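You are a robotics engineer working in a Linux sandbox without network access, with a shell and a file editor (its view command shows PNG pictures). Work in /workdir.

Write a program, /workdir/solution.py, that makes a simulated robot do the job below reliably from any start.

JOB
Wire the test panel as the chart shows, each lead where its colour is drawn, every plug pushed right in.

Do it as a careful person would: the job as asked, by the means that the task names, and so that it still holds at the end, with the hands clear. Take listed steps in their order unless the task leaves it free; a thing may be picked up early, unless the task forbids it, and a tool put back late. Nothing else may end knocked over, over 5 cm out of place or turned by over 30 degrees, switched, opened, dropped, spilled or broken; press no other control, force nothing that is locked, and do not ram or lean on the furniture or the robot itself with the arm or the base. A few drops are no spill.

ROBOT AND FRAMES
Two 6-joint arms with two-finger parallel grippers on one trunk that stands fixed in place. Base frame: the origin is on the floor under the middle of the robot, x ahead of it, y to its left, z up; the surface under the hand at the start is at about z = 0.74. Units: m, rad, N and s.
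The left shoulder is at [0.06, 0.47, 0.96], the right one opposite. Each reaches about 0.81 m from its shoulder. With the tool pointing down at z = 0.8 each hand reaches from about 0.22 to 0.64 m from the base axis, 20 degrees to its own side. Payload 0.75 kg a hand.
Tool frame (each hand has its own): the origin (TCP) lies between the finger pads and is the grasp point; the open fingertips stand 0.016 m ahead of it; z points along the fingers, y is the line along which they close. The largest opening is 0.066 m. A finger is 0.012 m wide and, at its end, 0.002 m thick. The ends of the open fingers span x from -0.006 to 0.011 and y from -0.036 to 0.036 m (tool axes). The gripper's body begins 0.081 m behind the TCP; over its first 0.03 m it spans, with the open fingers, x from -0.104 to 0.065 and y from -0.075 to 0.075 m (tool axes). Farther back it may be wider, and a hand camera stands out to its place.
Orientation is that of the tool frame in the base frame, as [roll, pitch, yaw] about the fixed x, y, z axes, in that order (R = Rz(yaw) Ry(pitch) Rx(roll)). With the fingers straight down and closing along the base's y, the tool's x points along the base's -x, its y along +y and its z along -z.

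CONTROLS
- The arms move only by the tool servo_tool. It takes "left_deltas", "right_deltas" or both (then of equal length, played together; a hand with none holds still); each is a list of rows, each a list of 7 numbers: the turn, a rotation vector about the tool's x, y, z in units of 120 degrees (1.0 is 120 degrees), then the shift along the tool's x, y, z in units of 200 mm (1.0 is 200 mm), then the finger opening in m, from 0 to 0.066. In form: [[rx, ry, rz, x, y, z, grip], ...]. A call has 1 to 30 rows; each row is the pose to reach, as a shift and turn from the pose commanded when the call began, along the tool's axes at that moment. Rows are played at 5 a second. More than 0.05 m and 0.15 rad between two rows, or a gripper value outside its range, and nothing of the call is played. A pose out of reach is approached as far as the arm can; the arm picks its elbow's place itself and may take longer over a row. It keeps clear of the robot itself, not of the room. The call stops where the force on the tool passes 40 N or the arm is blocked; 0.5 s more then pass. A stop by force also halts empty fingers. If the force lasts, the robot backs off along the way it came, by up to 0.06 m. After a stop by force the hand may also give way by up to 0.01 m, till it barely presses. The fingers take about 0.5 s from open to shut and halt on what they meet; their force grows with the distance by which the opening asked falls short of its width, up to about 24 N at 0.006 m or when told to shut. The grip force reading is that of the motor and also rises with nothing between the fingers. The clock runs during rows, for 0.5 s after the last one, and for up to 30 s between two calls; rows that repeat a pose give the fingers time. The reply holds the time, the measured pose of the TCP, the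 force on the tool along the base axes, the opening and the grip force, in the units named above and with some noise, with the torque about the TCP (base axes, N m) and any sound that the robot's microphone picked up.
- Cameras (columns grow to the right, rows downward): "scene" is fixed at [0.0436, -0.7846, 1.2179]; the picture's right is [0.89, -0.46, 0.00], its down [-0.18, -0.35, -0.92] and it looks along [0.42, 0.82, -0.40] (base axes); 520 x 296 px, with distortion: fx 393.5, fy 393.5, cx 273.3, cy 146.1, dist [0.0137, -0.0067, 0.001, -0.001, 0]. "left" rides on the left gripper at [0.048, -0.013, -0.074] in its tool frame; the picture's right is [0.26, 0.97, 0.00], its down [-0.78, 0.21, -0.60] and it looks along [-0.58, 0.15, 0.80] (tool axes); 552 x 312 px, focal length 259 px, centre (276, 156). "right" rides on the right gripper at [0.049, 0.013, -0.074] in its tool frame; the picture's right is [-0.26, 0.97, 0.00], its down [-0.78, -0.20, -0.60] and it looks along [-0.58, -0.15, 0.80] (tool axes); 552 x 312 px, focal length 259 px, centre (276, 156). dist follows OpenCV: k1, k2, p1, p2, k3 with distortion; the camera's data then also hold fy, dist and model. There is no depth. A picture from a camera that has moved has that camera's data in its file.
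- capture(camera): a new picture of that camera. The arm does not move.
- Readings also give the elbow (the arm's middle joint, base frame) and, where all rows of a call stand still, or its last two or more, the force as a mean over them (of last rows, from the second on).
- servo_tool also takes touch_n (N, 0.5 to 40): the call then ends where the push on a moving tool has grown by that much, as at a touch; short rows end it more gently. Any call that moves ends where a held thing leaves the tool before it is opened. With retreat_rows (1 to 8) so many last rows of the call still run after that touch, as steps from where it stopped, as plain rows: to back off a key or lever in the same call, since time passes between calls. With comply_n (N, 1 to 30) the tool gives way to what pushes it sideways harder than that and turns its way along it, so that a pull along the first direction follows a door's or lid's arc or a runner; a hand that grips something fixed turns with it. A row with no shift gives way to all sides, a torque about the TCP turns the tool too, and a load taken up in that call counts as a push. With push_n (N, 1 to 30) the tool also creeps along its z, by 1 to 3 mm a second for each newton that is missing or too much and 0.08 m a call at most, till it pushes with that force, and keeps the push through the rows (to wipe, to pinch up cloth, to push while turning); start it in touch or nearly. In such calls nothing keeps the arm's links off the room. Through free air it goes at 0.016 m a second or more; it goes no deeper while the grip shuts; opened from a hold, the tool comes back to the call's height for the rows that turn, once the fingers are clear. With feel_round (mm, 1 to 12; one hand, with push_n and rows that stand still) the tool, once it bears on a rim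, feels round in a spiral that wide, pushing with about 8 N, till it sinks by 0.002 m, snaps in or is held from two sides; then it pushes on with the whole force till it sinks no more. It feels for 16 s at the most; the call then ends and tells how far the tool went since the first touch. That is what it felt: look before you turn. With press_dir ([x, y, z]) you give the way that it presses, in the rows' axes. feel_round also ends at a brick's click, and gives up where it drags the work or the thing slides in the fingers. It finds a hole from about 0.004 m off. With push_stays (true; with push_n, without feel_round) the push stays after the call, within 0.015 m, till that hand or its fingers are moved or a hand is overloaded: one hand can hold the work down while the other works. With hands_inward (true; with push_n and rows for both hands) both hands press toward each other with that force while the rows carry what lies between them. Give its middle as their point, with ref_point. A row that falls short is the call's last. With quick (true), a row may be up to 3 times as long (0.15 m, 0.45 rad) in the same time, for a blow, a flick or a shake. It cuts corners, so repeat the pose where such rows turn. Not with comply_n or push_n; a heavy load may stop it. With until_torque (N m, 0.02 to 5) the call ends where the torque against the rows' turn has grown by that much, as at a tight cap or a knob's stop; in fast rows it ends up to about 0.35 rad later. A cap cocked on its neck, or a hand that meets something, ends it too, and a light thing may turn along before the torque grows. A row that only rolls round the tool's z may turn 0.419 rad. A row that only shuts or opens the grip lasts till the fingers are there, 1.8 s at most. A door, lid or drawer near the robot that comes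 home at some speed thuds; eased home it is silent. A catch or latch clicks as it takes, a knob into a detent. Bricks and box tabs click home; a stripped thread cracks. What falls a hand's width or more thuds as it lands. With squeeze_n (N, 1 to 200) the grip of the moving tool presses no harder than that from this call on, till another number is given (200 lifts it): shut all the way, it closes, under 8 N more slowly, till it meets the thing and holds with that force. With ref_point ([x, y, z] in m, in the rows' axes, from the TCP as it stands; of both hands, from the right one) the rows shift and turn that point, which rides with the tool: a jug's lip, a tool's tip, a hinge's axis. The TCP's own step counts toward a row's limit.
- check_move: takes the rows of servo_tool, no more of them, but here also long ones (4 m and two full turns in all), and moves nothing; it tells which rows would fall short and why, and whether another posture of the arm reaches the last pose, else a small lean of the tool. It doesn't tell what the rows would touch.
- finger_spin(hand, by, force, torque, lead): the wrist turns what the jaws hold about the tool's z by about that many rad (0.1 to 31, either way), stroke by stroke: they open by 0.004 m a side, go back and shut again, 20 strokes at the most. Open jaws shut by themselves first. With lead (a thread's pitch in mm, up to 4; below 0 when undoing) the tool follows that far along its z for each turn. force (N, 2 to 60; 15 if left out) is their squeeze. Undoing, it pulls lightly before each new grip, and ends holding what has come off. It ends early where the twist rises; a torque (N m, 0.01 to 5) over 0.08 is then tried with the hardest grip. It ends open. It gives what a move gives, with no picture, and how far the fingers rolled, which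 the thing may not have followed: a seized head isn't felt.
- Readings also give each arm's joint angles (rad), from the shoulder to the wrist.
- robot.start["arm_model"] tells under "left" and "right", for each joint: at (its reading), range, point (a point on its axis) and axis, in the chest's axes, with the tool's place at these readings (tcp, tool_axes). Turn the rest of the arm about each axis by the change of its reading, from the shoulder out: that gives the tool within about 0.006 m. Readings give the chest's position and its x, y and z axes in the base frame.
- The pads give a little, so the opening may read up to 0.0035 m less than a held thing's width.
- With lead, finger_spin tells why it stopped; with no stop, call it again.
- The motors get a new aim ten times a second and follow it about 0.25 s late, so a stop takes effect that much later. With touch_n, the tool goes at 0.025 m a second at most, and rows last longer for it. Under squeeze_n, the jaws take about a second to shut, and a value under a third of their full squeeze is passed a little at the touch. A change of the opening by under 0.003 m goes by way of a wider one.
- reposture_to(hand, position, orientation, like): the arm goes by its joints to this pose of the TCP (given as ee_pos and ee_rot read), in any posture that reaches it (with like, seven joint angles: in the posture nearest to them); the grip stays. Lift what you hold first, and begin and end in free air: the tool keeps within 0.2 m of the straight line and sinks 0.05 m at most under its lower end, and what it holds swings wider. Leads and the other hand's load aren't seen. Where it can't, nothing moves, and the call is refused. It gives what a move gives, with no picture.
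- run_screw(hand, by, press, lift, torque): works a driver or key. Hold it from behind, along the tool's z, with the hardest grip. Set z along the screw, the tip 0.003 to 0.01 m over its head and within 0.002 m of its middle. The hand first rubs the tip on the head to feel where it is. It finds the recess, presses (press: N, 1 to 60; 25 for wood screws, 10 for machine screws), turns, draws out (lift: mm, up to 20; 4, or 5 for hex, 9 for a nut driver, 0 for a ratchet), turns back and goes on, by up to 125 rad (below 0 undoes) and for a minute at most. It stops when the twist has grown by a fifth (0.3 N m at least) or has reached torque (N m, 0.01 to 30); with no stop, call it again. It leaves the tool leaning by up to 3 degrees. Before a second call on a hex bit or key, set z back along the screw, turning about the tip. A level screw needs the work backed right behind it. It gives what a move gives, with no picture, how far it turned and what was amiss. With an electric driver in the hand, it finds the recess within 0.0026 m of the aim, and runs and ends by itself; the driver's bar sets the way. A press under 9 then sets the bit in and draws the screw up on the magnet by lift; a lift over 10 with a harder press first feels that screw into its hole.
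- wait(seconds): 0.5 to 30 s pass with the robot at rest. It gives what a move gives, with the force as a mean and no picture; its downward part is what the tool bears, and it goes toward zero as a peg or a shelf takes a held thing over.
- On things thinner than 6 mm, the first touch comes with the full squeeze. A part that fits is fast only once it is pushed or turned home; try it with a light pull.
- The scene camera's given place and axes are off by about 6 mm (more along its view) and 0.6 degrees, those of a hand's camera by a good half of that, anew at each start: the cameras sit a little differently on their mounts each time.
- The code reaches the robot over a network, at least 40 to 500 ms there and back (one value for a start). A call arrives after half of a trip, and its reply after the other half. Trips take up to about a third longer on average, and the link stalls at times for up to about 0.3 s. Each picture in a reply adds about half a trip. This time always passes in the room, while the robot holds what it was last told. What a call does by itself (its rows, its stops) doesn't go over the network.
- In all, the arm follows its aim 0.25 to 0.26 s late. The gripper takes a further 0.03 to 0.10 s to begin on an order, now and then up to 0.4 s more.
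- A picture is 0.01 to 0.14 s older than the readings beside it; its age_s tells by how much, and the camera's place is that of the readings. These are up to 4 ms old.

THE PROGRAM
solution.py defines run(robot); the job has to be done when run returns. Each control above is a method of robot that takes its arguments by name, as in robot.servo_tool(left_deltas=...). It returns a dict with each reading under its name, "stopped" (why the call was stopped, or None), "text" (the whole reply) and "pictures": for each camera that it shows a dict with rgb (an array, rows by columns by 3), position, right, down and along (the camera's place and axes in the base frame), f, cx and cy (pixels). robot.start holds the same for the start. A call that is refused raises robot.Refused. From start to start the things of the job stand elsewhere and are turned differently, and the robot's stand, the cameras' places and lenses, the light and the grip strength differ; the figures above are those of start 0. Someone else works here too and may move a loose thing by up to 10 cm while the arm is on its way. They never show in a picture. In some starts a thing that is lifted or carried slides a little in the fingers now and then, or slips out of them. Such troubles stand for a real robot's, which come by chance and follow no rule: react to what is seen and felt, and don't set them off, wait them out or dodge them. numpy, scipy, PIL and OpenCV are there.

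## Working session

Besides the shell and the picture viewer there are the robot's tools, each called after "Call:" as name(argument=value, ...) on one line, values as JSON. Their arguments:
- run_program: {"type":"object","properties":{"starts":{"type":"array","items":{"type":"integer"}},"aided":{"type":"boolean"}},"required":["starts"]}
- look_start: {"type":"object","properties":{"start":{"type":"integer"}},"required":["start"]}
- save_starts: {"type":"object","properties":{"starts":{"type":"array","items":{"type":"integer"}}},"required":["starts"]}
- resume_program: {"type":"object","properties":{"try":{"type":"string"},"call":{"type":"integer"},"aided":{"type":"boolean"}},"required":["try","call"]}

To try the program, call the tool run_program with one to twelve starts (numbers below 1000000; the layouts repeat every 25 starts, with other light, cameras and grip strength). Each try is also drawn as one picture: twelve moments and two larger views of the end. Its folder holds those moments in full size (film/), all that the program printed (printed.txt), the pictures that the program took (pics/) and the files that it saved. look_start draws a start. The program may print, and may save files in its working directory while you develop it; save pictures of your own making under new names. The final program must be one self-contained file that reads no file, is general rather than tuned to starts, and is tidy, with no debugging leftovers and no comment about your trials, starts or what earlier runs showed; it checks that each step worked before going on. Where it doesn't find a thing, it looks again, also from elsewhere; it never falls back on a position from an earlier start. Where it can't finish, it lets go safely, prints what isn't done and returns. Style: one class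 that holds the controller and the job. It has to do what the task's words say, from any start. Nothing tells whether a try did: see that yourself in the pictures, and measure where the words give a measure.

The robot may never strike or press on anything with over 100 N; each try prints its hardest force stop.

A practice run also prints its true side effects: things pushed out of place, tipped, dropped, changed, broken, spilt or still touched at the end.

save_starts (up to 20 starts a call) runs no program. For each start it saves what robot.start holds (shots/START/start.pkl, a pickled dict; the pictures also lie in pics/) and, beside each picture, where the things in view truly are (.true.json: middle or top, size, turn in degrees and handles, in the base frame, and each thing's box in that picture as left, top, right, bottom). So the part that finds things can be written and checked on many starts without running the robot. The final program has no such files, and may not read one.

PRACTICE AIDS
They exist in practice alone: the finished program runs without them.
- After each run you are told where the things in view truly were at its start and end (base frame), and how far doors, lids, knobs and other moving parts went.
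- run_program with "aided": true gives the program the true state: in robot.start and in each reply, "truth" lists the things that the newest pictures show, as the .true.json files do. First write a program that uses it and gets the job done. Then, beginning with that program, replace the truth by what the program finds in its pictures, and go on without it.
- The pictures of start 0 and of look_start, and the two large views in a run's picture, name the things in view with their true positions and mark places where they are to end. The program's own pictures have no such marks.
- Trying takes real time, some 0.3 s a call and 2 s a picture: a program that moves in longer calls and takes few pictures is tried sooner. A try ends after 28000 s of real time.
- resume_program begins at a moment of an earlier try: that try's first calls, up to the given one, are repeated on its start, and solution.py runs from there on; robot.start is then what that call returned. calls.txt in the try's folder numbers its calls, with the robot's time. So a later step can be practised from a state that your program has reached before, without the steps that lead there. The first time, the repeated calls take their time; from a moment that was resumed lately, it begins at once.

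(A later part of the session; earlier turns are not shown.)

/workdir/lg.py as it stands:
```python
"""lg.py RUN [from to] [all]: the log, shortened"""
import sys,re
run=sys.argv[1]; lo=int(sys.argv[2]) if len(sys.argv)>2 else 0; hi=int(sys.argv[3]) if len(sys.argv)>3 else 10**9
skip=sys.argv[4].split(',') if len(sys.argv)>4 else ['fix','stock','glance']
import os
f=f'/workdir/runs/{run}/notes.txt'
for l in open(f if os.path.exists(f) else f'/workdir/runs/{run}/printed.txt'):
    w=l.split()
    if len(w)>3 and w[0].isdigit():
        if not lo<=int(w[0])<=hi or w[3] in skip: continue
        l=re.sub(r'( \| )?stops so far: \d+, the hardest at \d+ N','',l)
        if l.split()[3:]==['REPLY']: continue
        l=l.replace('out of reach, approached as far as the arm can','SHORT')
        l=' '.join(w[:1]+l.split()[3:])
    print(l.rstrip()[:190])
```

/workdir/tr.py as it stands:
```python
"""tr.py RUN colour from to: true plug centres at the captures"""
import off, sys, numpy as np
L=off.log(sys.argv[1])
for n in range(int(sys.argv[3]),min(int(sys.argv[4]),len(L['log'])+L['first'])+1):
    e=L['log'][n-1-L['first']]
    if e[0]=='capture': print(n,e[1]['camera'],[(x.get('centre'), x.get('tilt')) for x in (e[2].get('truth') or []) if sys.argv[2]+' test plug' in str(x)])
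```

Call:
run_program(starts=[0,8,21,2], aided=true)

```text
start 0: the program crashed; ended at 375 s after 195 calls; force stops 0; side effects: black lead a is still touched; picture: runs/036_start0/film.png
truly, at the start (base frame, m): red test lead middle [0.37, -0.336, 0.754]; red test plug middle [0.35, -0.24, 0.757], turned -97.0 degrees; red test plug middle [0.39, -0.24, 0.757], turned -86.0 degrees; orange test lead middle [0.45, 0.276, 0.754]; orange test plug middle [0.43, 0.18, 0.757], turned -96.0 degrees; orange test plug middle [0.47, 0.18, 0.757], turned -84.0 degrees; yellow test lead middle [0.292, -0.066, 0.754]; yellow test plug middle [0.272, 0.03, 0.757], turned -72.0 degrees; yellow test plug middle [0.312, 0.03, 0.757], turned -106.0 degrees; black test lead middle [0.53, -0.336, 0.754]; black test plug middle [0.51, -0.24, 0.757], turned -106.0 degrees; black test plug middle [0.55, -0.24, 0.757], turned -57.0 degrees; pink test lead middle [0.29, 0.276, 0.754]; pink test plug middle [0.27, 0.18, 0.757], turned -116.0 degrees; pink test plug middle [0.31, 0.18, 0.757], turned -57.0 degrees; blue test lead middle [0.53, 0.276, 0.754]
truly, at the end (base frame, m): red test lead middle [0.37, -0.336, 0.754]; red test plug middle [0.35, -0.24, 0.757], turned -98.0 degrees; red test plug middle [0.39, -0.24, 0.757], turned -87.0 degrees; orange test lead middle [0.45, 0.276, 0.754]; yellow test lead middle [0.446, -0.162, 0.82]; yellow test plug middle [0.439, -0.144, 0.803], turned 96.0 degrees; yellow test plug middle [0.495, -0.144, 0.803], turned -134.0 degrees; black test lead middle [0.431, -0.063, 1.092]; black test plug middle [0.404, -0.036, 1.175], turned -145.0 degrees; black test plug middle [0.452, -0.057, 0.926], turned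 -59.0 degrees; pink test lead middle [0.29, 0.276, 0.754]; pink test plug middle [0.27, 0.18, 0.757], turned -117.0 degrees; pink test plug middle [0.31, 0.18, 0.757], turned -56.0 degrees; blue test lead middle [0.53, 0.276, 0.754]; green test lead middle [0.29, -0.336, 0.754]; green test plug middle [0.27, -0.24, 0.757], turned -107.0 degrees
SEATED [5, 12] troubles 1
Traceback (most recent call last):
  File "solution.py", line 1805, in run
    experiment(d)
    ~~~~~~~~~~^^^
  File "solution.py", line 1882, in experiment
    d.connect(lead); d.snap('scene'); d.save()
    ~~~~~~~~~^^^^^^
  File "solution.py", line 1731, in connect
    self.advance(lead)
    ~~~~~~~~~~~~^^^^^^
  File "solution.py", line 1705, in advance
    self.take_from(holder, lead, self.hang(holder), (HANGING,))
                                 ~~~~~~~~~^^^^^^^^
  File "solution.py", line 1499, in hang
    self.follow(self.route({arm.name: [self.shifted(arm, arm.q, self.panel[2] + ABOVE), turned, top]}))
    ~~~~~~~~~~~^^^^^^^^^^^^^^^^^^^^^^^^^^^^^^^^^^^^^^^^^^^^^^^^^^^^^^^^^^^^^^^^^^^^^^^^^^^^^^^^^^^^^^^^
  File "solution.py", line 326, in follow
    self.play({arm.name: [self.forward(arm, q) for q in part[:, k]] for k, arm in enumerate(arms)})
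    ~~~~~~~~~^^^^^^^^^^^^^^^^^^^^^^^^^^^^^^^^^^^^^^^^^^^^^^^^^^^^^^^^^^^^^^^^^^^^^^^^^^^^^^^^^^^^^^
  File "solution.py", line 287, in play
    reply = self.call("servo_tool", **options)
  File "solution.py", line 1772, in call
    r = super().call(name, **a)
  File "solution.py", line 262, in call
    reply = getattr(self.robot, name)(**arguments)
Refused: row 1 steps farther than a row can; nothing moved

start 8: the program ran to its end; ended at 421 s after 258 calls; force stops 0; side effects: orange lead a is still touched; orange lead b is still touched; picture: runs/036_start8/film.png
truly, at the start (base frame, m): red test lead middle [0.42, -0.386, 0.754]; red test plug middle [0.4, -0.29, 0.757], turned -97.0 degrees; red test plug middle [0.44, -0.29, 0.757], turned -86.0 degrees; orange test lead middle [0.5, 0.226, 0.754]; orange test plug middle [0.48, 0.13, 0.757], turned -96.0 degrees; orange test plug middle [0.52, 0.13, 0.757], turned -84.0 degrees; yellow test lead middle [0.342, -0.116, 0.754]; yellow test plug middle [0.322, -0.02, 0.757], turned -72.0 degrees; yellow test plug middle [0.362, -0.02, 0.757], turned -106.0 degrees; black test lead middle [0.58, -0.386, 0.754]; black test plug middle [0.56, -0.29, 0.757], turned -106.0 degrees; black test plug middle [0.6, -0.29, 0.757], turned -57.0 degrees; pink test lead middle [0.34, 0.226, 0.754]; pink test plug middle [0.32, 0.13, 0.757], turned -116.0 degrees; pink test plug middle [0.36, 0.13, 0.757], turned -57.0 degrees; blue test lead middle [0.58, 0.226, 0.754]
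truly, at the end (base frame, m): red test lead middle [0.42, -0.386, 0.754]; red test plug middle [0.4, -0.29, 0.757], turned -126.0 degrees; red test plug middle [0.44, -0.29, 0.757], turned -86.0 degrees; orange test lead middle [0.396, 0.019, 1.09]; orange test plug middle [0.352, 0.02, 1.169], turned -71.0 degrees; orange test plug middle [0.393, 0.046, 0.932], turned 51.0 degrees; yellow test lead middle [0.541, -0.22, 0.803]; yellow test plug middle [0.489, -0.194, 0.803], turned 165.0 degrees; yellow test plug middle [0.545, -0.194, 0.803], turned -129.0 degrees; black test lead middle [0.58, -0.386, 0.754]; black test plug middle [0.56, -0.29, 0.757], turned -148.0 degrees; black test plug middle [0.6, -0.29, 0.757], turned -57.0 degrees; pink test plug middle [0.32, 0.13, 0.757], turned -159.0 degrees; blue test lead middle [0.58, 0.226, 0.754]; blue test plug middle [0.56, 0.13, 0.757], turned -159.0 degrees; blue test plug middle [0.6, 0.13, 0.757], turned -57.0 degrees
SEATED [5, 12] troubles 3
aborted

start 21: the program ran to its end; ended at 549 s after 338 calls; force stops 3, the hardest at 40 N; side effects: red lead b is still touched; red lead is still touched; red lead b does not stay where it was left; picture: runs/036_start21/film.png
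truly, at the start (base frame, m): red test lead middle [0.42, -0.236, 0.754]; red test plug middle [0.4, -0.14, 0.757], turned -97.0 degrees; red test plug middle [0.44, -0.14, 0.757], turned -86.0 degrees; orange test lead middle [0.5, 0.376, 0.754]; orange test plug middle [0.48, 0.28, 0.757], turned -96.0 degrees; orange test plug middle [0.52, 0.28, 0.757], turned -84.0 degrees; yellow test lead middle [0.342, 0.034, 0.754]; yellow test plug middle [0.322, 0.13, 0.757], turned -72.0 degrees; yellow test plug middle [0.362, 0.13, 0.757], turned -106.0 degrees; black test lead middle [0.58, -0.236, 0.754]; black test plug middle [0.56, -0.14, 0.757], turned -106.0 degrees; black test plug middle [0.6, -0.14, 0.757], turned -57.0 degrees; pink test lead middle [0.34, 0.376, 0.754]; pink test plug middle [0.32, 0.28, 0.757], turned -116.0 degrees; pink test plug middle [0.36, 0.28, 0.757], turned -57.0 degrees; blue test lead middle [0.58, 0.376, 0.754]
truly, at the end (base frame, m): red test lead middle [0.506, 0.152, 0.939]; red test plug middle [0.539, 0.15, 0.804], turned 65.0 degrees; red test plug middle [0.49, 0.062, 0.936], turned 163.0 degrees; orange test lead middle [0.5, 0.376, 0.754]; orange test plug middle [0.48, 0.28, 0.757], turned -94.0 degrees; orange test plug middle [0.52, 0.28, 0.757], turned -83.0 degrees; yellow test lead middle [0.534, -0.09, 0.838]; yellow test plug middle [0.545, -0.04, 0.803], turned 156.0 degrees; yellow test plug middle [0.489, -0.042, 0.803], turned -8.0 degrees; black test plug middle [0.56, -0.14, 0.757], turned -107.0 degrees; pink test lead middle [0.34, 0.376, 0.754]; pink test plug middle [0.32, 0.28, 0.757], turned -115.0 degrees; pink test plug middle [0.36, 0.28, 0.757], turned -56.0 degrees; blue test lead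 middle [0.58, 0.376, 0.754]; blue test plug middle [0.56, 0.28, 0.757], turned -116.0 degrees; blue test plug middle [0.6, 0.28, 0.757], turned -55.0 degrees
SEATED [1, 5, 12] troubles 3
aborted

start 2: the program crashed; ended at 443 s after 309 calls; force stops 0; side effects: orange lead b is still touched; picture: runs/036_start2/film.png
truly, at the start (base frame, m): red test lead middle [0.37, -0.236, 0.754]; red test plug middle [0.35, -0.14, 0.757], turned -97.0 degrees; red test plug middle [0.39, -0.14, 0.757], turned -86.0 degrees; orange test lead middle [0.45, 0.376, 0.754]; orange test plug middle [0.43, 0.28, 0.757], turned -96.0 degrees; orange test plug middle [0.47, 0.28, 0.757], turned -84.0 degrees; yellow test lead middle [0.292, 0.034, 0.754]; yellow test plug middle [0.272, 0.13, 0.757], turned -72.0 degrees; yellow test plug middle [0.312, 0.13, 0.757], turned -106.0 degrees; black test lead middle [0.53, -0.236, 0.754]; black test plug middle [0.51, -0.14, 0.757], turned -106.0 degrees; black test plug middle [0.55, -0.14, 0.757], turned -57.0 degrees; pink test lead middle [0.29, 0.376, 0.754]; pink test plug middle [0.27, 0.28, 0.757], turned -116.0 degrees; pink test plug middle [0.31, 0.28, 0.757], turned -57.0 degrees; blue test lead middle [0.53, 0.376, 0.754]
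truly, at the end (base frame, m): red test lead middle [0.535, 0.088, 0.834]; red test plug middle [0.494, 0.142, 0.803], turned -155.0 degrees; red test plug middle [0.492, 0.086, 0.803], turned -150.0 degrees; orange test lead middle [0.45, 0.046, 1.076]; orange test plug middle [0.438, 0.051, 0.914], turned -96.0 degrees; orange test plug middle [0.4, 0.03, 1.148], turned -32.0 degrees; yellow test lead middle [0.463, -0.018, 0.874]; yellow test plug middle [0.488, -0.048, 0.803], turned 141.0 degrees; yellow test plug middle [0.432, -0.046, 0.803], turned -8.0 degrees; black test lead middle [0.53, -0.236, 0.754]; pink test lead middle [0.29, 0.376, 0.754]; pink test plug middle [0.27, 0.28, 0.757], turned -115.0 degrees; pink test plug middle [0.31, 0.28, 0.757], turned -53.0 degrees; blue test lead middle [0.53, 0.376, 0.754]; blue test plug middle [0.51, 0.28, 0.757], turned -119.0 degrees; blue test plug middle [0.55, 0.28, 0.757], turned -57.0 degrees
SEATED [1, 2, 5, 12] troubles 1
Traceback (most recent call last):
  File "solution.py", line 1805, in run
    experiment(d)
    ~~~~~~~~~~^^^
  File "solution.py", line 1882, in experiment
    d.connect(lead); d.snap('scene'); d.save()
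    ~~~~~~~~~^^^^^^
  File "solution.py", line 1731, in connect
    self.advance(lead)
    ~~~~~~~~~~~~^^^^^^
  File "solution.py", line 1705, in advance
    self.take_from(holder, lead, self.hang(holder), (HANGING,))
                                 ~~~~~~~~~^^^^^^^^
  File "solution.py", line 1499, in hang
    self.follow(self.route({arm.name: [self.shifted(arm, arm.q, self.panel[2] + ABOVE), turned, top]}))
    ~~~~~~~~~~~^^^^^^^^^^^^^^^^^^^^^^^^^^^^^^^^^^^^^^^^^^^^^^^^^^^^^^^^^^^^^^^^^^^^^^^^^^^^^^^^^^^^^^^^
  File "solution.py", line 326, in follow
    self.play({arm.name: [self.forward(arm, q) for q in part[:, k]] for k, arm in enumerate(arms)})
    ~~~~~~~~~^^^^^^^^^^^^^^^^^^^^^^^^^^^^^^^^^^^^^^^^^^^^^^^^^^^^^^^^^^^^^^^^^^^^^^^^^^^^^^^^^^^^^^
  File "solution.py", line 287, in play
    reply = self.call("servo_tool", **options)
  File "solution.py", line 1772, in call
    r = super().call(name, **a)
  File "solution.py", line 262, in call
    reply = getattr(self.robot, name)(**arguments)
Refused: row 1 steps farther than a row can; nothing moved
```

```bash
cd /workdir; for s in 0 2; do echo == $s; python lg.py 036_start$s 48 400 fix,stock,glance,PLACES,share,found,MARK,hold,plug,few,hover,width | cut -c1-140; done
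```

```text
== 0
57 pick (5, 12) right 0.6846 52 [0.0189 0.4893 -0.8719]
70 in air []
72 in air [([0.39, -0.002, 0.933], [0.08, -0.05, 1.0], [0.94, 0.92])]
72 air grasp left 0.2707 85 [0.9671 0.2015 -0.1555]
80 insert 5 right 50
86 stereo [26.6 0 26.1] 60.71 [0.3321 0.4178] moved [-0.8962 -0.011 1.244]
99 dip [-1.4 2.8 -0.1] [-4.7, -2.6, 10.3]
103 stereo [26.5 -0.1 26] 60.88 [0.3627 0.4501] moved [-0.0732 -0.0963 -0.1132]
109 dip [-0.5319 1.45 -0.0824] [-5.4, -3.8, 11.1]
113 stereo [26.3 -0.1 26] 60.71 [0.4335 0.4704] moved [-0.1555 -0.0744 0.0383]
117 dip [-0.9 -0.1 -2.9] [-2.0, -0.6, 6.5]
119 push 0 [1.5 1.4 -10.3] [-9.7, -6.4, 9.4]
121 push 3 [1.6 1.4 -12] [-9.0, -6.9, 13.7]
122 REPLY heard: snap
122 push 7 [0.7 1.1 -15.9] [0.9, 0.3, 15.8]
123 push 11 [0.2 0.9 -16.1] [0.8, 0.2, 12.2]
129 in air []
131 in air [([0.399, -0.063, 0.929], [-0.24, -0.48, 0.85], [0.38, 0.72])]
131 air grasp right 0.7877 30 [0.3568 0.8087 -0.4676]
142 insert 12 right 10
148 stereo [17.4 -0.1 37.9] 33.22 [0.5088 0.4261] moved [1.191 -0.0122 0.5847]
150 dip [-0.6 0.2 -1.6] [-0.9, -0.4, 4.7]
154 stereo [16.9 -0.1 38.3] 32.25 [0.5733 0.3329] moved [-0.4991 0.0293 0.3916]
158 dip [-1 -0.2 -3] [-1.4, -1.2, 3.8]
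160 push 0 [-0.2 0.4 -9.3] [-2.6, -0.5, 7.1]
162 push 3 [0.3 0.5 -13.6] [-6.3, -5.3, 10.6]
163 REPLY heard: snap
163 push 7 [1.1 0.3 -15.3] [-1.1, 1.2, 18.6]
164 push 11 [0.9 0.2 -15.3] [-7.1, -6.5, 19.1]
173 pick (0, 6) right 0.2603 45 [-0.0126 0.7216 -0.6922]
186 in air []
188 in air [([0.394, -0.007, 0.924], [0.37, -0.32, 0.87], [0.97, 0.95])]
188 air grasp left 0.8051 44 [0.1238 -0.341 -0.9319]
189 REPLY stopped in row 11 (right hand): the arm was blocked; the commanded pose is now the measured one
189 TROUBLE an arm did not get to its goal
195 REFUSED servo_tool row 1 steps farther than a row can; nothing moved
== 2
55 pick (5, 12) left 0.2068 45 [0.0146 0.6994 -0.7146]
68 in air []
70 in air [([0.371, -0.015, 0.928], [0.11, -0.03, 0.99], [0.9, 0.92])]
70 air grasp right 0.5503 44 [0.6289 0.2942 -0.7197]
78 insert 5 left -30
84 stereo [25 -0.3 32.3] 45.23 [0.4263 0.3196] moved [-0.3182 -0.2745 0.1874]
89 dip [-0 0.5 -3.6] [-2.5, 3.2, 3.1]
91 push 0 [-0.4 0.2 -9] [-0.5, -0.4, 5.6]
93 push 3 [-0.4 0.1 -11.8] [-8.1, 12.0, 11.2]
94 REPLY heard: snap
94 push 7 [0 -0.1 -16.6] [-8.6, 10.6, 19.2]
95 push 11 [0 -0 -16.6] [1.2, -3.3, 14.1]
98 insert 12 right 15
103 stereo [24.2 -0.2 31.1] 43.78 [0.395 0.3365] moved [-0.2631 -0.0332 0.8878]
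105 dip [-1.4 -0.4 -3.1] [-2.4, -2.1, 4.3]
107 push 0 [-0.6 0.1 -8.7] [-4.0, -2.2, 6.6]
109 push 3 [-7.7 -1.2 -11.7] [-7.9, -9.4, 11.2]
113 stereo [26.9 -0.7 28.6] 51.62 [0.4408 0.2604] moved [-0.3 -0.5 1.5]
117 dip [-0.3 0.2 -1.7] [-3.3, -6.8, 6.0]
121 stereo [26.9 -0.4 28.2] 50.64 [0.4557 0.3947] moved [-0.0101 0.242 -0.4194]
124 dip [-1.8 0.1 -3.4] [-2.9, -3.4, 3.6]
126 push 0 [-0.8 -0 -8.6] [-3.4, -3.2, 8.3]
128 push 3 [0.1 0.1 -13.8] [-5.1, -6.5, 11.1]
130 push 7 [0.1 0.1 -15.3] [-10.9, -15.0, 21.1]
131 push 11 [-0.4 0.4 -15.1] [-7.3, -4.3, 21.5]
132 push 14 [-0.4 0.4 -15.1] [-10.2, -12.8, 25.4]
134 REPLY heard: pop
136 stereo [26.2 -0.6 29.5] 51.14 [0.3831 0.2687] moved [-0.6568 -0.1478 1.317]
138 dip [-1 0.7 -3] [-4.6, -5.4, 5.6]
140 push 0 [-1.5 -0.4 -8.4] [-2.9, -1.4, 6.7]
141 REPLY heard: snap
141 push 3 [-1.6 -0.1 -13.9] [-6.1, -8.2, 11.2]
142 push 7 [-0 0.6 -15.1] [-6.7, -9.4, 18.2]
143 push 11 [-0.2 0.7 -15.1] [-4.3, -2.7, 15.6]
152 pick (1, 2) right 0.3972 45 [-0.0138 0.7687 -0.6394]
167 in air []
169 in air [([0.378, -0.01, 0.942], [0.06, -0.06, 1.0], [1.01, 0.99])]
169 air grasp left 0.6627 44 [0.7003 0.1896 -0.6882]
177 insert 1 left -65
183 stereo [22.5 -0.1 34.7] 38.37 [0.4549 0.5048] moved [-0.54 0.1329 0.8924]
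189 dip [-0.2 -0.1 -1.6] [0.4, -0.2, 5.0]
193 stereo [23.1 -0.5 33.7] 39.51 [0.5765 0.4016] moved [0.5482 -0.3578 -0.9322]
197 dip [-0.7462 -1.048 -0.5177] [-6.9, 3.7, 7.6]
201 stereo [22.6 -0.3 34.3] 38.46 [0.4677 0.388] moved [-0.4531 0.1663 0.6066]
204 dip [-0 1.2 -4.4] [-4.9, 2.9, 3.8]
206 push 0 [-0.2 0.2 -9.4] [-0.7, 1.7, 7.1]
208 push 3 [0.1 0.2 -13.4] [-7.8, 5.9, 10.2]
209 REPLY heard: snap
209 push 7 [0.2 0.9 -16.1] [-6.6, 6.9, 18.2]
210 push 11 [0.3 0.9 -16.1] [-9.2, 7.1, 17.6]
213 insert 2 right 30
218 stereo [20.4 -0.6 31.4] 46.28 [0.5142 0.3032] moved [-0.3054 -0.0668 0.717]
228 dip [-0.166 1.028 0.4456] [-2.6, -3.9, 6.1]
232 stereo [20.4 -0.5 31.5] 46.48 [0.5676 0.3795] moved [-0.0262 0.029 0.1479]
234 dip [0.7306 0.6827 -0.2126] [-3.8, -6.4, 6.8]
238 stereo [20.2 -0.6 31.7] 45.98 [0.5343 0.3495] moved [-0.193 -0.0691 0.146]
247 dip [-1 0 -2.3] [-4.8, -5.1, 4.9]
251 stereo [20.5 -0.5 31.3] 47.17 [0.6011 0.3116] moved [0.3523 0.062 -0.3515]
254 dip [0.3011 0.7685 -0.1128] [-5.2, -8.1, 5.5]
258 stereo [20.3 -0.6 31.6] 46.67 [0.5637 0.3699] moved [-0.1939 -0.077 0.32]
262 dip [-1.423 0.065 -1.247] [-0.9, -1.3, 3.6]
266 stereo [19.8 -0.7 32.1] 45.01 [0.4981 0.4043] moved [-0.5169 -0.1174 0.4658]
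269 dip [-0.5 -0.1 -3.2] [-5.7, -9.7, 3.5]
271 push 0 [0.1 0.1 -8.3] [-2.4, 0.3, 5.1]
273 push 3 [0.4 0.1 -11.2] [-10.2, -15.0, 10.4]
274 REPLY heard: snap
274 push 7 [0.4 0.6 -15.2] [-7.1, -7.1, 17.2]
275 push 11 [0.2 0.7 -15.3] [-5.1, -7.3, 17.5]
284 pick (3, 4) left 0.6738 38 [0.0735 -0.5812 -0.8104]
298 in air []
300 in air [([0.381, -0.0, 0.931], [0.2, 0.13, 0.97], [0.95, 0.86])]
300 air grasp right 0.7813 44 [0.424 0.3858 -0.8194]
303 REPLY stopped in row 7 (left hand): the arm was blocked (hand on the other arm); the commanded pose is now the measured one
303 TROUBLE an arm did not get to its goal
309 REFUSED servo_tool row 1 steps farther than a row can; nothing moved
```

```bash
cd /workdir && for s in 8 21; do echo == $s; python lg.py 036_start$s 48 400 fix,stock,glance,PLACES,share,found,MARK,hold,plug,few,hover,width,push | cut -c1-140; done
```

```text
== 8
56 pick (5, 12) right 0.5432 45 [0.0522 0.3898 -0.9194]
68 in air []
70 in air [([0.415, -0.001, 0.922], [-0.0, -0.04, 1.0], [0.76, 0.75])]
70 air grasp left 0.274 85 [0.9774 0.1972 -0.0763]
77 TROUBLE the fingers missed a plug
86 in air []
88 in air [([0.412, -0.003, 0.921], [-0.03, -0.01, 1.0], [0.66, 0.75])]
88 air grasp left 0.3715 85 [0.9983 0.0209 -0.0551]
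96 insert 5 right 65
102 stereo [29.5 0.1 23.7] 65.45 [0.5546 0.4515] moved [-0.8642 0.0761 0.9881]
103 REPLY heard: thud | stopped in row 1 (left hand): the held thing left the tool; the commanded pose is now the measured one
103 TROUBLE an arm did not get to its goal
114 in air []
116 in air [([0.388, -0.002, 0.921], [-0.31, -0.21, 0.93], [0.78, 0.74]), ([0.393, 0.001, 0.911], [-0.76, -0.04, 0.65], [0.62, 0.67])]
116 air grasp left 0.5349 85 [0.9252 -0.3545 0.1354]
124 insert 5 right 50
130 stereo [29.9 0.2 23.1] 65.67 [0.5055 0.3914] moved [0.0772 0.0737 -0.1088]
134 dip [-0.4 -0.3 -3.8] [-3.2, -0.9, 4.7]
142 REPLY heard: snap
148 in air []
150 in air [([0.463, -0.094, 0.928], [0.2, 0.18, 0.96], [0.65, 0.63])]
150 air grasp right 0.8682 40 [0.2421 0.3341 -0.9109]
161 insert 12 right 10
166 stereo [17.8 -0.3 34.7] 27.25 [0.5435 0.2551] moved [-0.8 -0.4 2.1]
169 dip [-0.9 0.1 -2.6] [-1.5, -0.8, 4.0]
173 stereo [17.9 -0.4 35.1] 28.96 [0.6101 0.332] moved [0.1605 -0.082 0.3189]
181 dip [-1 -0.1 -2.2] [-0.9, -1.5, 3.6]
185 stereo [17.8 -0.2 35] 28.35 [0.5838 0.2694] moved [-0.1228 0.1142 -0.0551]
190 dip [-0.9 -0.3 -2.5] [-2.2, -0.6, 2.8]
194 stereo [17.5 -0.1 35.1] 27.23 [0.5787 0.2909] moved [-0.269 0.0885 0.1355]
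196 dip [-0.2 -0.1 -4] [-2.4, -1.4, 5.8]
199 REPLY heard: snap
210 pick (3, 4) left 4.169 45 [0.0009 -0.7142 -0.7]
224 in air []
226 in air [([0.399, 0.015, 0.939], [-0.26, -0.15, 0.95], [0.73, 0.6])]
226 air grasp right 0.854 44 [0.8488 0.3441 -0.4014]
242 in air []
244 in air [([0.397, 0.044, 0.932], [-0.09, -0.52, 0.85], [0.74, 0.77])]
244 air grasp left 0.5148 85 [0.9285 0.3158 0.1953]
255 TROUBLE the fingers missed a plug
== 21
55 pick (5, 12) left 0.3521 52 [-0.013 0.6704 -0.7419]
68 in air []
70 in air [([0.406, -0.014, 0.93], [0.04, -0.07, 1.0], [0.91, 0.89]), ([0.42, -0.005, 0.922], [0.71, 0.35, 0.61], [0.75, 0.83])]
70 air grasp right 0.5403 44 [0.6781 0.3184 -0.6624]
78 insert 5 left -25
84 stereo [28 -0.3 28.9] 53.66 [0.5362 0.2752] moved [-0.3635 -0.0493 0.8142]
90 dip [-0.8 0.5 -3.4] [-4.3, 8.7, 3.9]
95 REPLY heard: snap
99 insert 12 right 15
105 stereo [28.4 -0.5 29.5] 47.83 [0.4651 0.3914] moved [0.068 -0.1208 0.9144]
109 dip [-1.1 -0.4 -3.1] [-1.0, -1.4, 3.1]
114 REPLY heard: snap
124 pick (1, 2) right 4.173 45 [0.0058 0.6975 -0.7165]
137 in air []
139 in air [([0.405, -0.013, 0.941], [0.06, -0.07, 1.0], [1.01, 1.05])]
139 air grasp left 0.5561 44 [0.5479 -0.4203 -0.7233]
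155 in air []
157 in air [([0.373, -0.037, 0.94], [0.39, 0.28, 0.88], [0.96, 0.99])]
157 air grasp right 0.3935 85 [0.8694 -0.2947 -0.3967]
167 insert 1 left -65
173 stereo [25.4 -0.4 34.4] 41.12 [0.5214 0.4152] moved [-0.247 0.1284 1.026]
178 dip [-0.0902 -1.204 -0.6762] [-3.3, 2.7, 7.1]
182 stereo [25.6 -0.4 34] 41.55 [0.5233 0.377] moved [0.1503 -0.028 -0.3719]
187 dip [-0.3499 0.063 -1.259] [-8.6, 4.5, 5.3]
191 stereo [25.6 -0.5 34] 41.47 [0.5116 0.4286] moved [-0.0056 -0.1029 -0.0201]
195 dip [0.1533 0.7036 -1.492] [-7.3, 3.1, 5.7]
199 stereo [25.6 -0.4 34] 41.8 [0.4544 0.3469] moved [0.0129 0.0368 0.0614]
206 dip [0.2297 0.6406 -0.91] [-2.5, 1.5, 5.3]
210 stereo [25.6 -0.3 34.1] 41.61 [0.5054 0.4274] moved [-0.0202 0.122 0.0314]
214 dip [0.7347 -0.4818 -0.5523] [-3.3, 2.5, 5.9]
218 stereo [25.5 -0.4 34.1] 41.25 [0.5402 0.3922] moved [-0.0104 -0.1195 0.0233]
223 dip [1.345 -0.6202 -0.347] [-4.9, 3.0, 9.5]
227 stereo [25.6 -0.5 34] 41.41 [0.524 0.4246] moved [0.0166 -0.0279 -0.0902]
234 dip [0.0422 -0.0069 -1.08] [-8.1, 4.2, 5.8]
238 stereo [25.6 -0.4 34] 41.53 [0.467 0.4033] moved [0.0235 0.0397 -0.0247]
244 dip [-0.8386 -0.5665 -0.2525] [-6.8, 3.7, 5.7]
245 TROUBLE a plug did not go into its socket
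256 in air []
258 in air []
260 in air [([0.444, 0.033, 0.946], [0.05, -0.53, 0.85], [0.0, 1.02, 0.89])]
260 air grasp left 0.872 44 [0.7115 0.2762 -0.6461]
268 insert 1 left -5
274 stereo [20.9 -0.1 33.6] 38.92 [0.3833 0.525] moved [-1.07 0.4841 1.376]
287 dip [-6.8 -7.3 -0.6] [-5.9, 2.7, 3.0]
291 stereo [21.4 -0.4 32.9] 40.09 [0.4819 0.4034] moved [0.5248 -0.2926 -0.664]
304 dip [-6.3 -9.1 -0.1] [-3.2, -1.0, 4.0]
308 stereo [20.8 -0.1 33.4] 38.64 [0.4417 0.5157] moved [-0.5671 0.2982 0.4737]
321 dip [-0.6 0.3 -3.5] [-2.5, -1.9, -0.1]
326 REPLY heard: snap
330 REPLY stopped in row 3 (left hand): the force on the tool passed its limit at 40 N (the readings are from after the stop); the commanded
330 TROUBLE an arm did not get to its goal
334 REPLY stopped in row 3 (left hand): the force on the tool passed its limit at 40 N (the readings are from after the stop); the commanded
334 an arm did not get to its goal
335 REPLY stopped in row 7 (left hand): the force on the tool passed its limit at 40 N (the readings are from after the stop); the commanded
335 TROUBLE an arm did not get to its goal
```

```bash
cd /workdir && python lg.py 036_start21 167 200 stock | cut -c1-150; python tr.py 036_start21 red 167 200; python lg.py 036_start21 268 338 stock,hold | cut -c1-150;  python off.py 036_start21 3 1 172 173 273 274 331 332 333
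```

```text
167 MARK (1, 2)
167 insert 1 left -65
170 fix left 24 24 [-1.062 0.995 -1.005] [-0.0741 -0.3216 0.1865] 0.07931
170 hold left [25.7 -0.5 33.4] 40.54 [0.5921] was [25.8 -0.2 33.1] 41.44 [0.5921] 0.439
172 fix left 26 26 [-0.5286 0.4068 -0.8695] [-0.0853 -0.2105 0.0889] 0.06769
173 fix right 12 12 [-1.067 0.3851 0.1441] [0.2807 0.1461 0.0644] 0.1855
173 hold left [25.6 -0.5 33.4] 40.3 [0.6214] was [25.7 -0.5 33.4] 40.54 [0.6214] 0.08317
173 stereo [25.4 -0.4 34.4] 41.12 [0.5214 0.4152] moved [-0.247 0.1284 1.026]
177 hover [-0.1 -0.3 1.8] 0.5497 0.6909
178 dip [-0.0902 -1.204 -0.6762] [-3.3, 2.7, 7.1]
181 fix left 25 25 [-0.5629 0.3088 -0.6855] [-0.0596 -0.1864 0.0566] 0.06449
182 fix right 13 13 [-1.248 0.147 0.1848] [0.2734 0.1578 0.0626] 0.1338
182 hold left [25.6 -0.4 33.7] 40.86 [0.6069] was [25.4 -0.4 34.4] 41.12 [0.6069] 0.4733
182 stereo [25.6 -0.4 34] 41.55 [0.5233 0.377] moved [0.1503 -0.028 -0.3719]
186 hover [0.4 -0.7 4] 0.6766 0.6909
187 dip [-0.3499 0.063 -1.259] [-8.6, 4.5, 5.3]
190 fix left 25 25 [-0.6057 0.3593 -1.11] [-0.0743 -0.1836 0.0367] 0.08598
191 fix right 13 13 [-1.045 0.2269 0.1146] [0.242 0.1672 0.0683] 0.1162
191 hold left [25.7 -0.5 33.6] 40.85 [0.6084] was [25.6 -0.4 34] 41.55 [0.6084] 0.1088
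191 stereo [25.6 -0.5 34] 41.47 [0.5116 0.4286] moved [-0.0056 -0.1029 -0.0201]
194 hover [1.8 -0.7 5.1] 0.5095 0.6273
195 dip [0.1533 0.7036 -1.492] [-7.3, 3.1, 5.7]
198 fix left 24 24 [-0.4709 0.4046 -0.5287] [-0.0468 -0.1978 0.0033] 0.08241
199 fix right 13 13 [-0.8448 0.3626 0.2486] [0.1894 0.198 0.0678] 0.1263
199 hold left [25.7 -0.5 33.4] 40.76 [0.6163] was [25.6 -0.5 34] 41.47 [0.6163] 0.2296
199 stereo [25.6 -0.4 34] 41.8 [0.4544 0.3469] moved [0.0129 0.0368 0.0614]
167 right [([0.364, -0.019, 1.165], 29), ([0.374, -0.035, 0.937], 30)]
170 left [([0.545, 0.145, 0.846], 2), ([0.414, 0.118, 0.939], 48)]
172 left [([0.547, 0.145, 0.83], 1), ([0.414, 0.118, 0.939], 48)]
173 right [([0.547, 0.145, 0.83], 1), ([0.414, 0.118, 0.939], 48)]
181 left [([0.545, 0.145, 0.829], 2), ([0.414, 0.118, 0.938], 48)]
182 right [([0.545, 0.145, 0.829], 2), ([0.414, 0.118, 0.938], 48)]
190 left [([0.545, 0.145, 0.83], 2), ([0.414, 0.118, 0.937], 48)]
191 right [([0.545, 0.145, 0.83], 2), ([0.414, 0.118, 0.937], 48)]
198 left [([0.546, 0.146, 0.829], 2), ([0.414, 0.118, 0.936], 48)]
199 right [([0.546, 0.146, 0.829], 2), ([0.414, 0.118, 0.936], 48)]
268 fix left 5 5 [-0.1632 0.1472 0.2129] [-0.0461 -0.0169 0.146] 0.05369
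268 MARK (1, 2)
268 insert 1 left -5
271 fix left 7 7 [0.0913 -0.0429 -0.2969] [0.0297 0.0858 0.0233] 0.04054
273 fix left 11 11 [-0.1118 0.0868 -0.5373] [0.0149 -0.0958 0.0413] 0.06565
274 fix right 12 12 [0.8 1.9 -0.5] [0.1187 0.2234 -0.0111] 0.12
274 stereo [20.9 -0.1 33.6] 38.92 [0.3833 0.525] moved [-1.07 0.4841 1.376]
286 hover [-4.2 -6.9 2.9] 7.946 1.2
287 dip [-6.8 -7.3 -0.6] [-5.9, 2.7, 3.0]
290 fix left 11 11 [-0.2071 0.2758 -0.5871] [0.0414 -0.1079 0.0713] 0.1015
291 fix right 14 14 [0.5 1.6 -0.6] [0.1257 0.1654 -0.0218] 0.1742
291 stereo [21.4 -0.4 32.9] 40.09 [0.4819 0.4034] moved [0.5248 -0.2926 -0.664]
303 hover [-4 -8.1 3] 8.783 1.2
304 dip [-6.3 -9.1 -0.1] [-3.2, -1.0, 4.0]
307 fix left 11 11 [-0.2867 0.2859 -0.3812] [0.0264 -0.057 0.0297] 0.08582
308 fix right 14 14 [0.6 1.6 -0.4] [0.1127 0.1768 -0.018] 0.1739
308 stereo [20.8 -0.1 33.4] 38.64 [0.4417 0.5157] moved [-0.5671 0.2982 0.4737]
320 hover [-0.5 -2.2 2.4] 1.982 1.2
321 dip [-0.6 0.3 -3.5] [-2.5, -1.9, -0.1]
323 fix left 10 10 [-0.1561 0.0413 -0.403] [0.0176 -0.0597 0.015] 0.2052
323 push 0 [0.4 -0.1 -7.6] [-1.5, -3.2, 3.3]
325 fix left 10 10 [-0.5953 0.338 -0.3944] [0.5623 -0.1179 -0.6283] 0.2056
325 push 3 [0.3 -0.1 -10.9] [-4.4, -2.2, 9.3]
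326 REPLY heard: snap
326 push 7 [0.4 -0.4 -15.7] [-6.1, -0.8, 14.2]
327 push 11 [0.1 -0.3 -15.6] [2.3, -8.6, 7.2]
330 REPLY stopped in row 3 (left hand): the force on the tool passed its limit at 40 N (the readings are from after the stop); the commanded pose is n
330 TROUBLE an arm did not get to its goal
334 REPLY stopped in row 3 (left hand): the force on the tool passed its limit at 40 N (the readings are from after the stop); the commanded pose is n
334 an arm did not get to its goal
334 MARK (1, 2)
335 REPLY stopped in row 7 (left hand): the force on the tool passed its limit at 40 N (the readings are from after the stop); the commanded pose is n
335 TROUBLE an arm did not get to its goal
```

```bash
cd /workdir && wc -l wiring.py && ls && ls runs | tail -20
```

```text
1742 wiring.py
dev
dry.py
ed.py
hw.py
lg.py
mk.py
mont.py
off.py
pics
plot.py
runs
shots
solution.py
start0
t.py
tr.py
v
wiring.py
026_start0
027_start0
028_start0
029_start0
030_start0
031_start0
032_start0
033_start0
034_start0
034_start2
034_start21
034_start8
035_start0
035_start2
035_start21
035_start8
036_start0
036_start2
036_start21
036_start8
```

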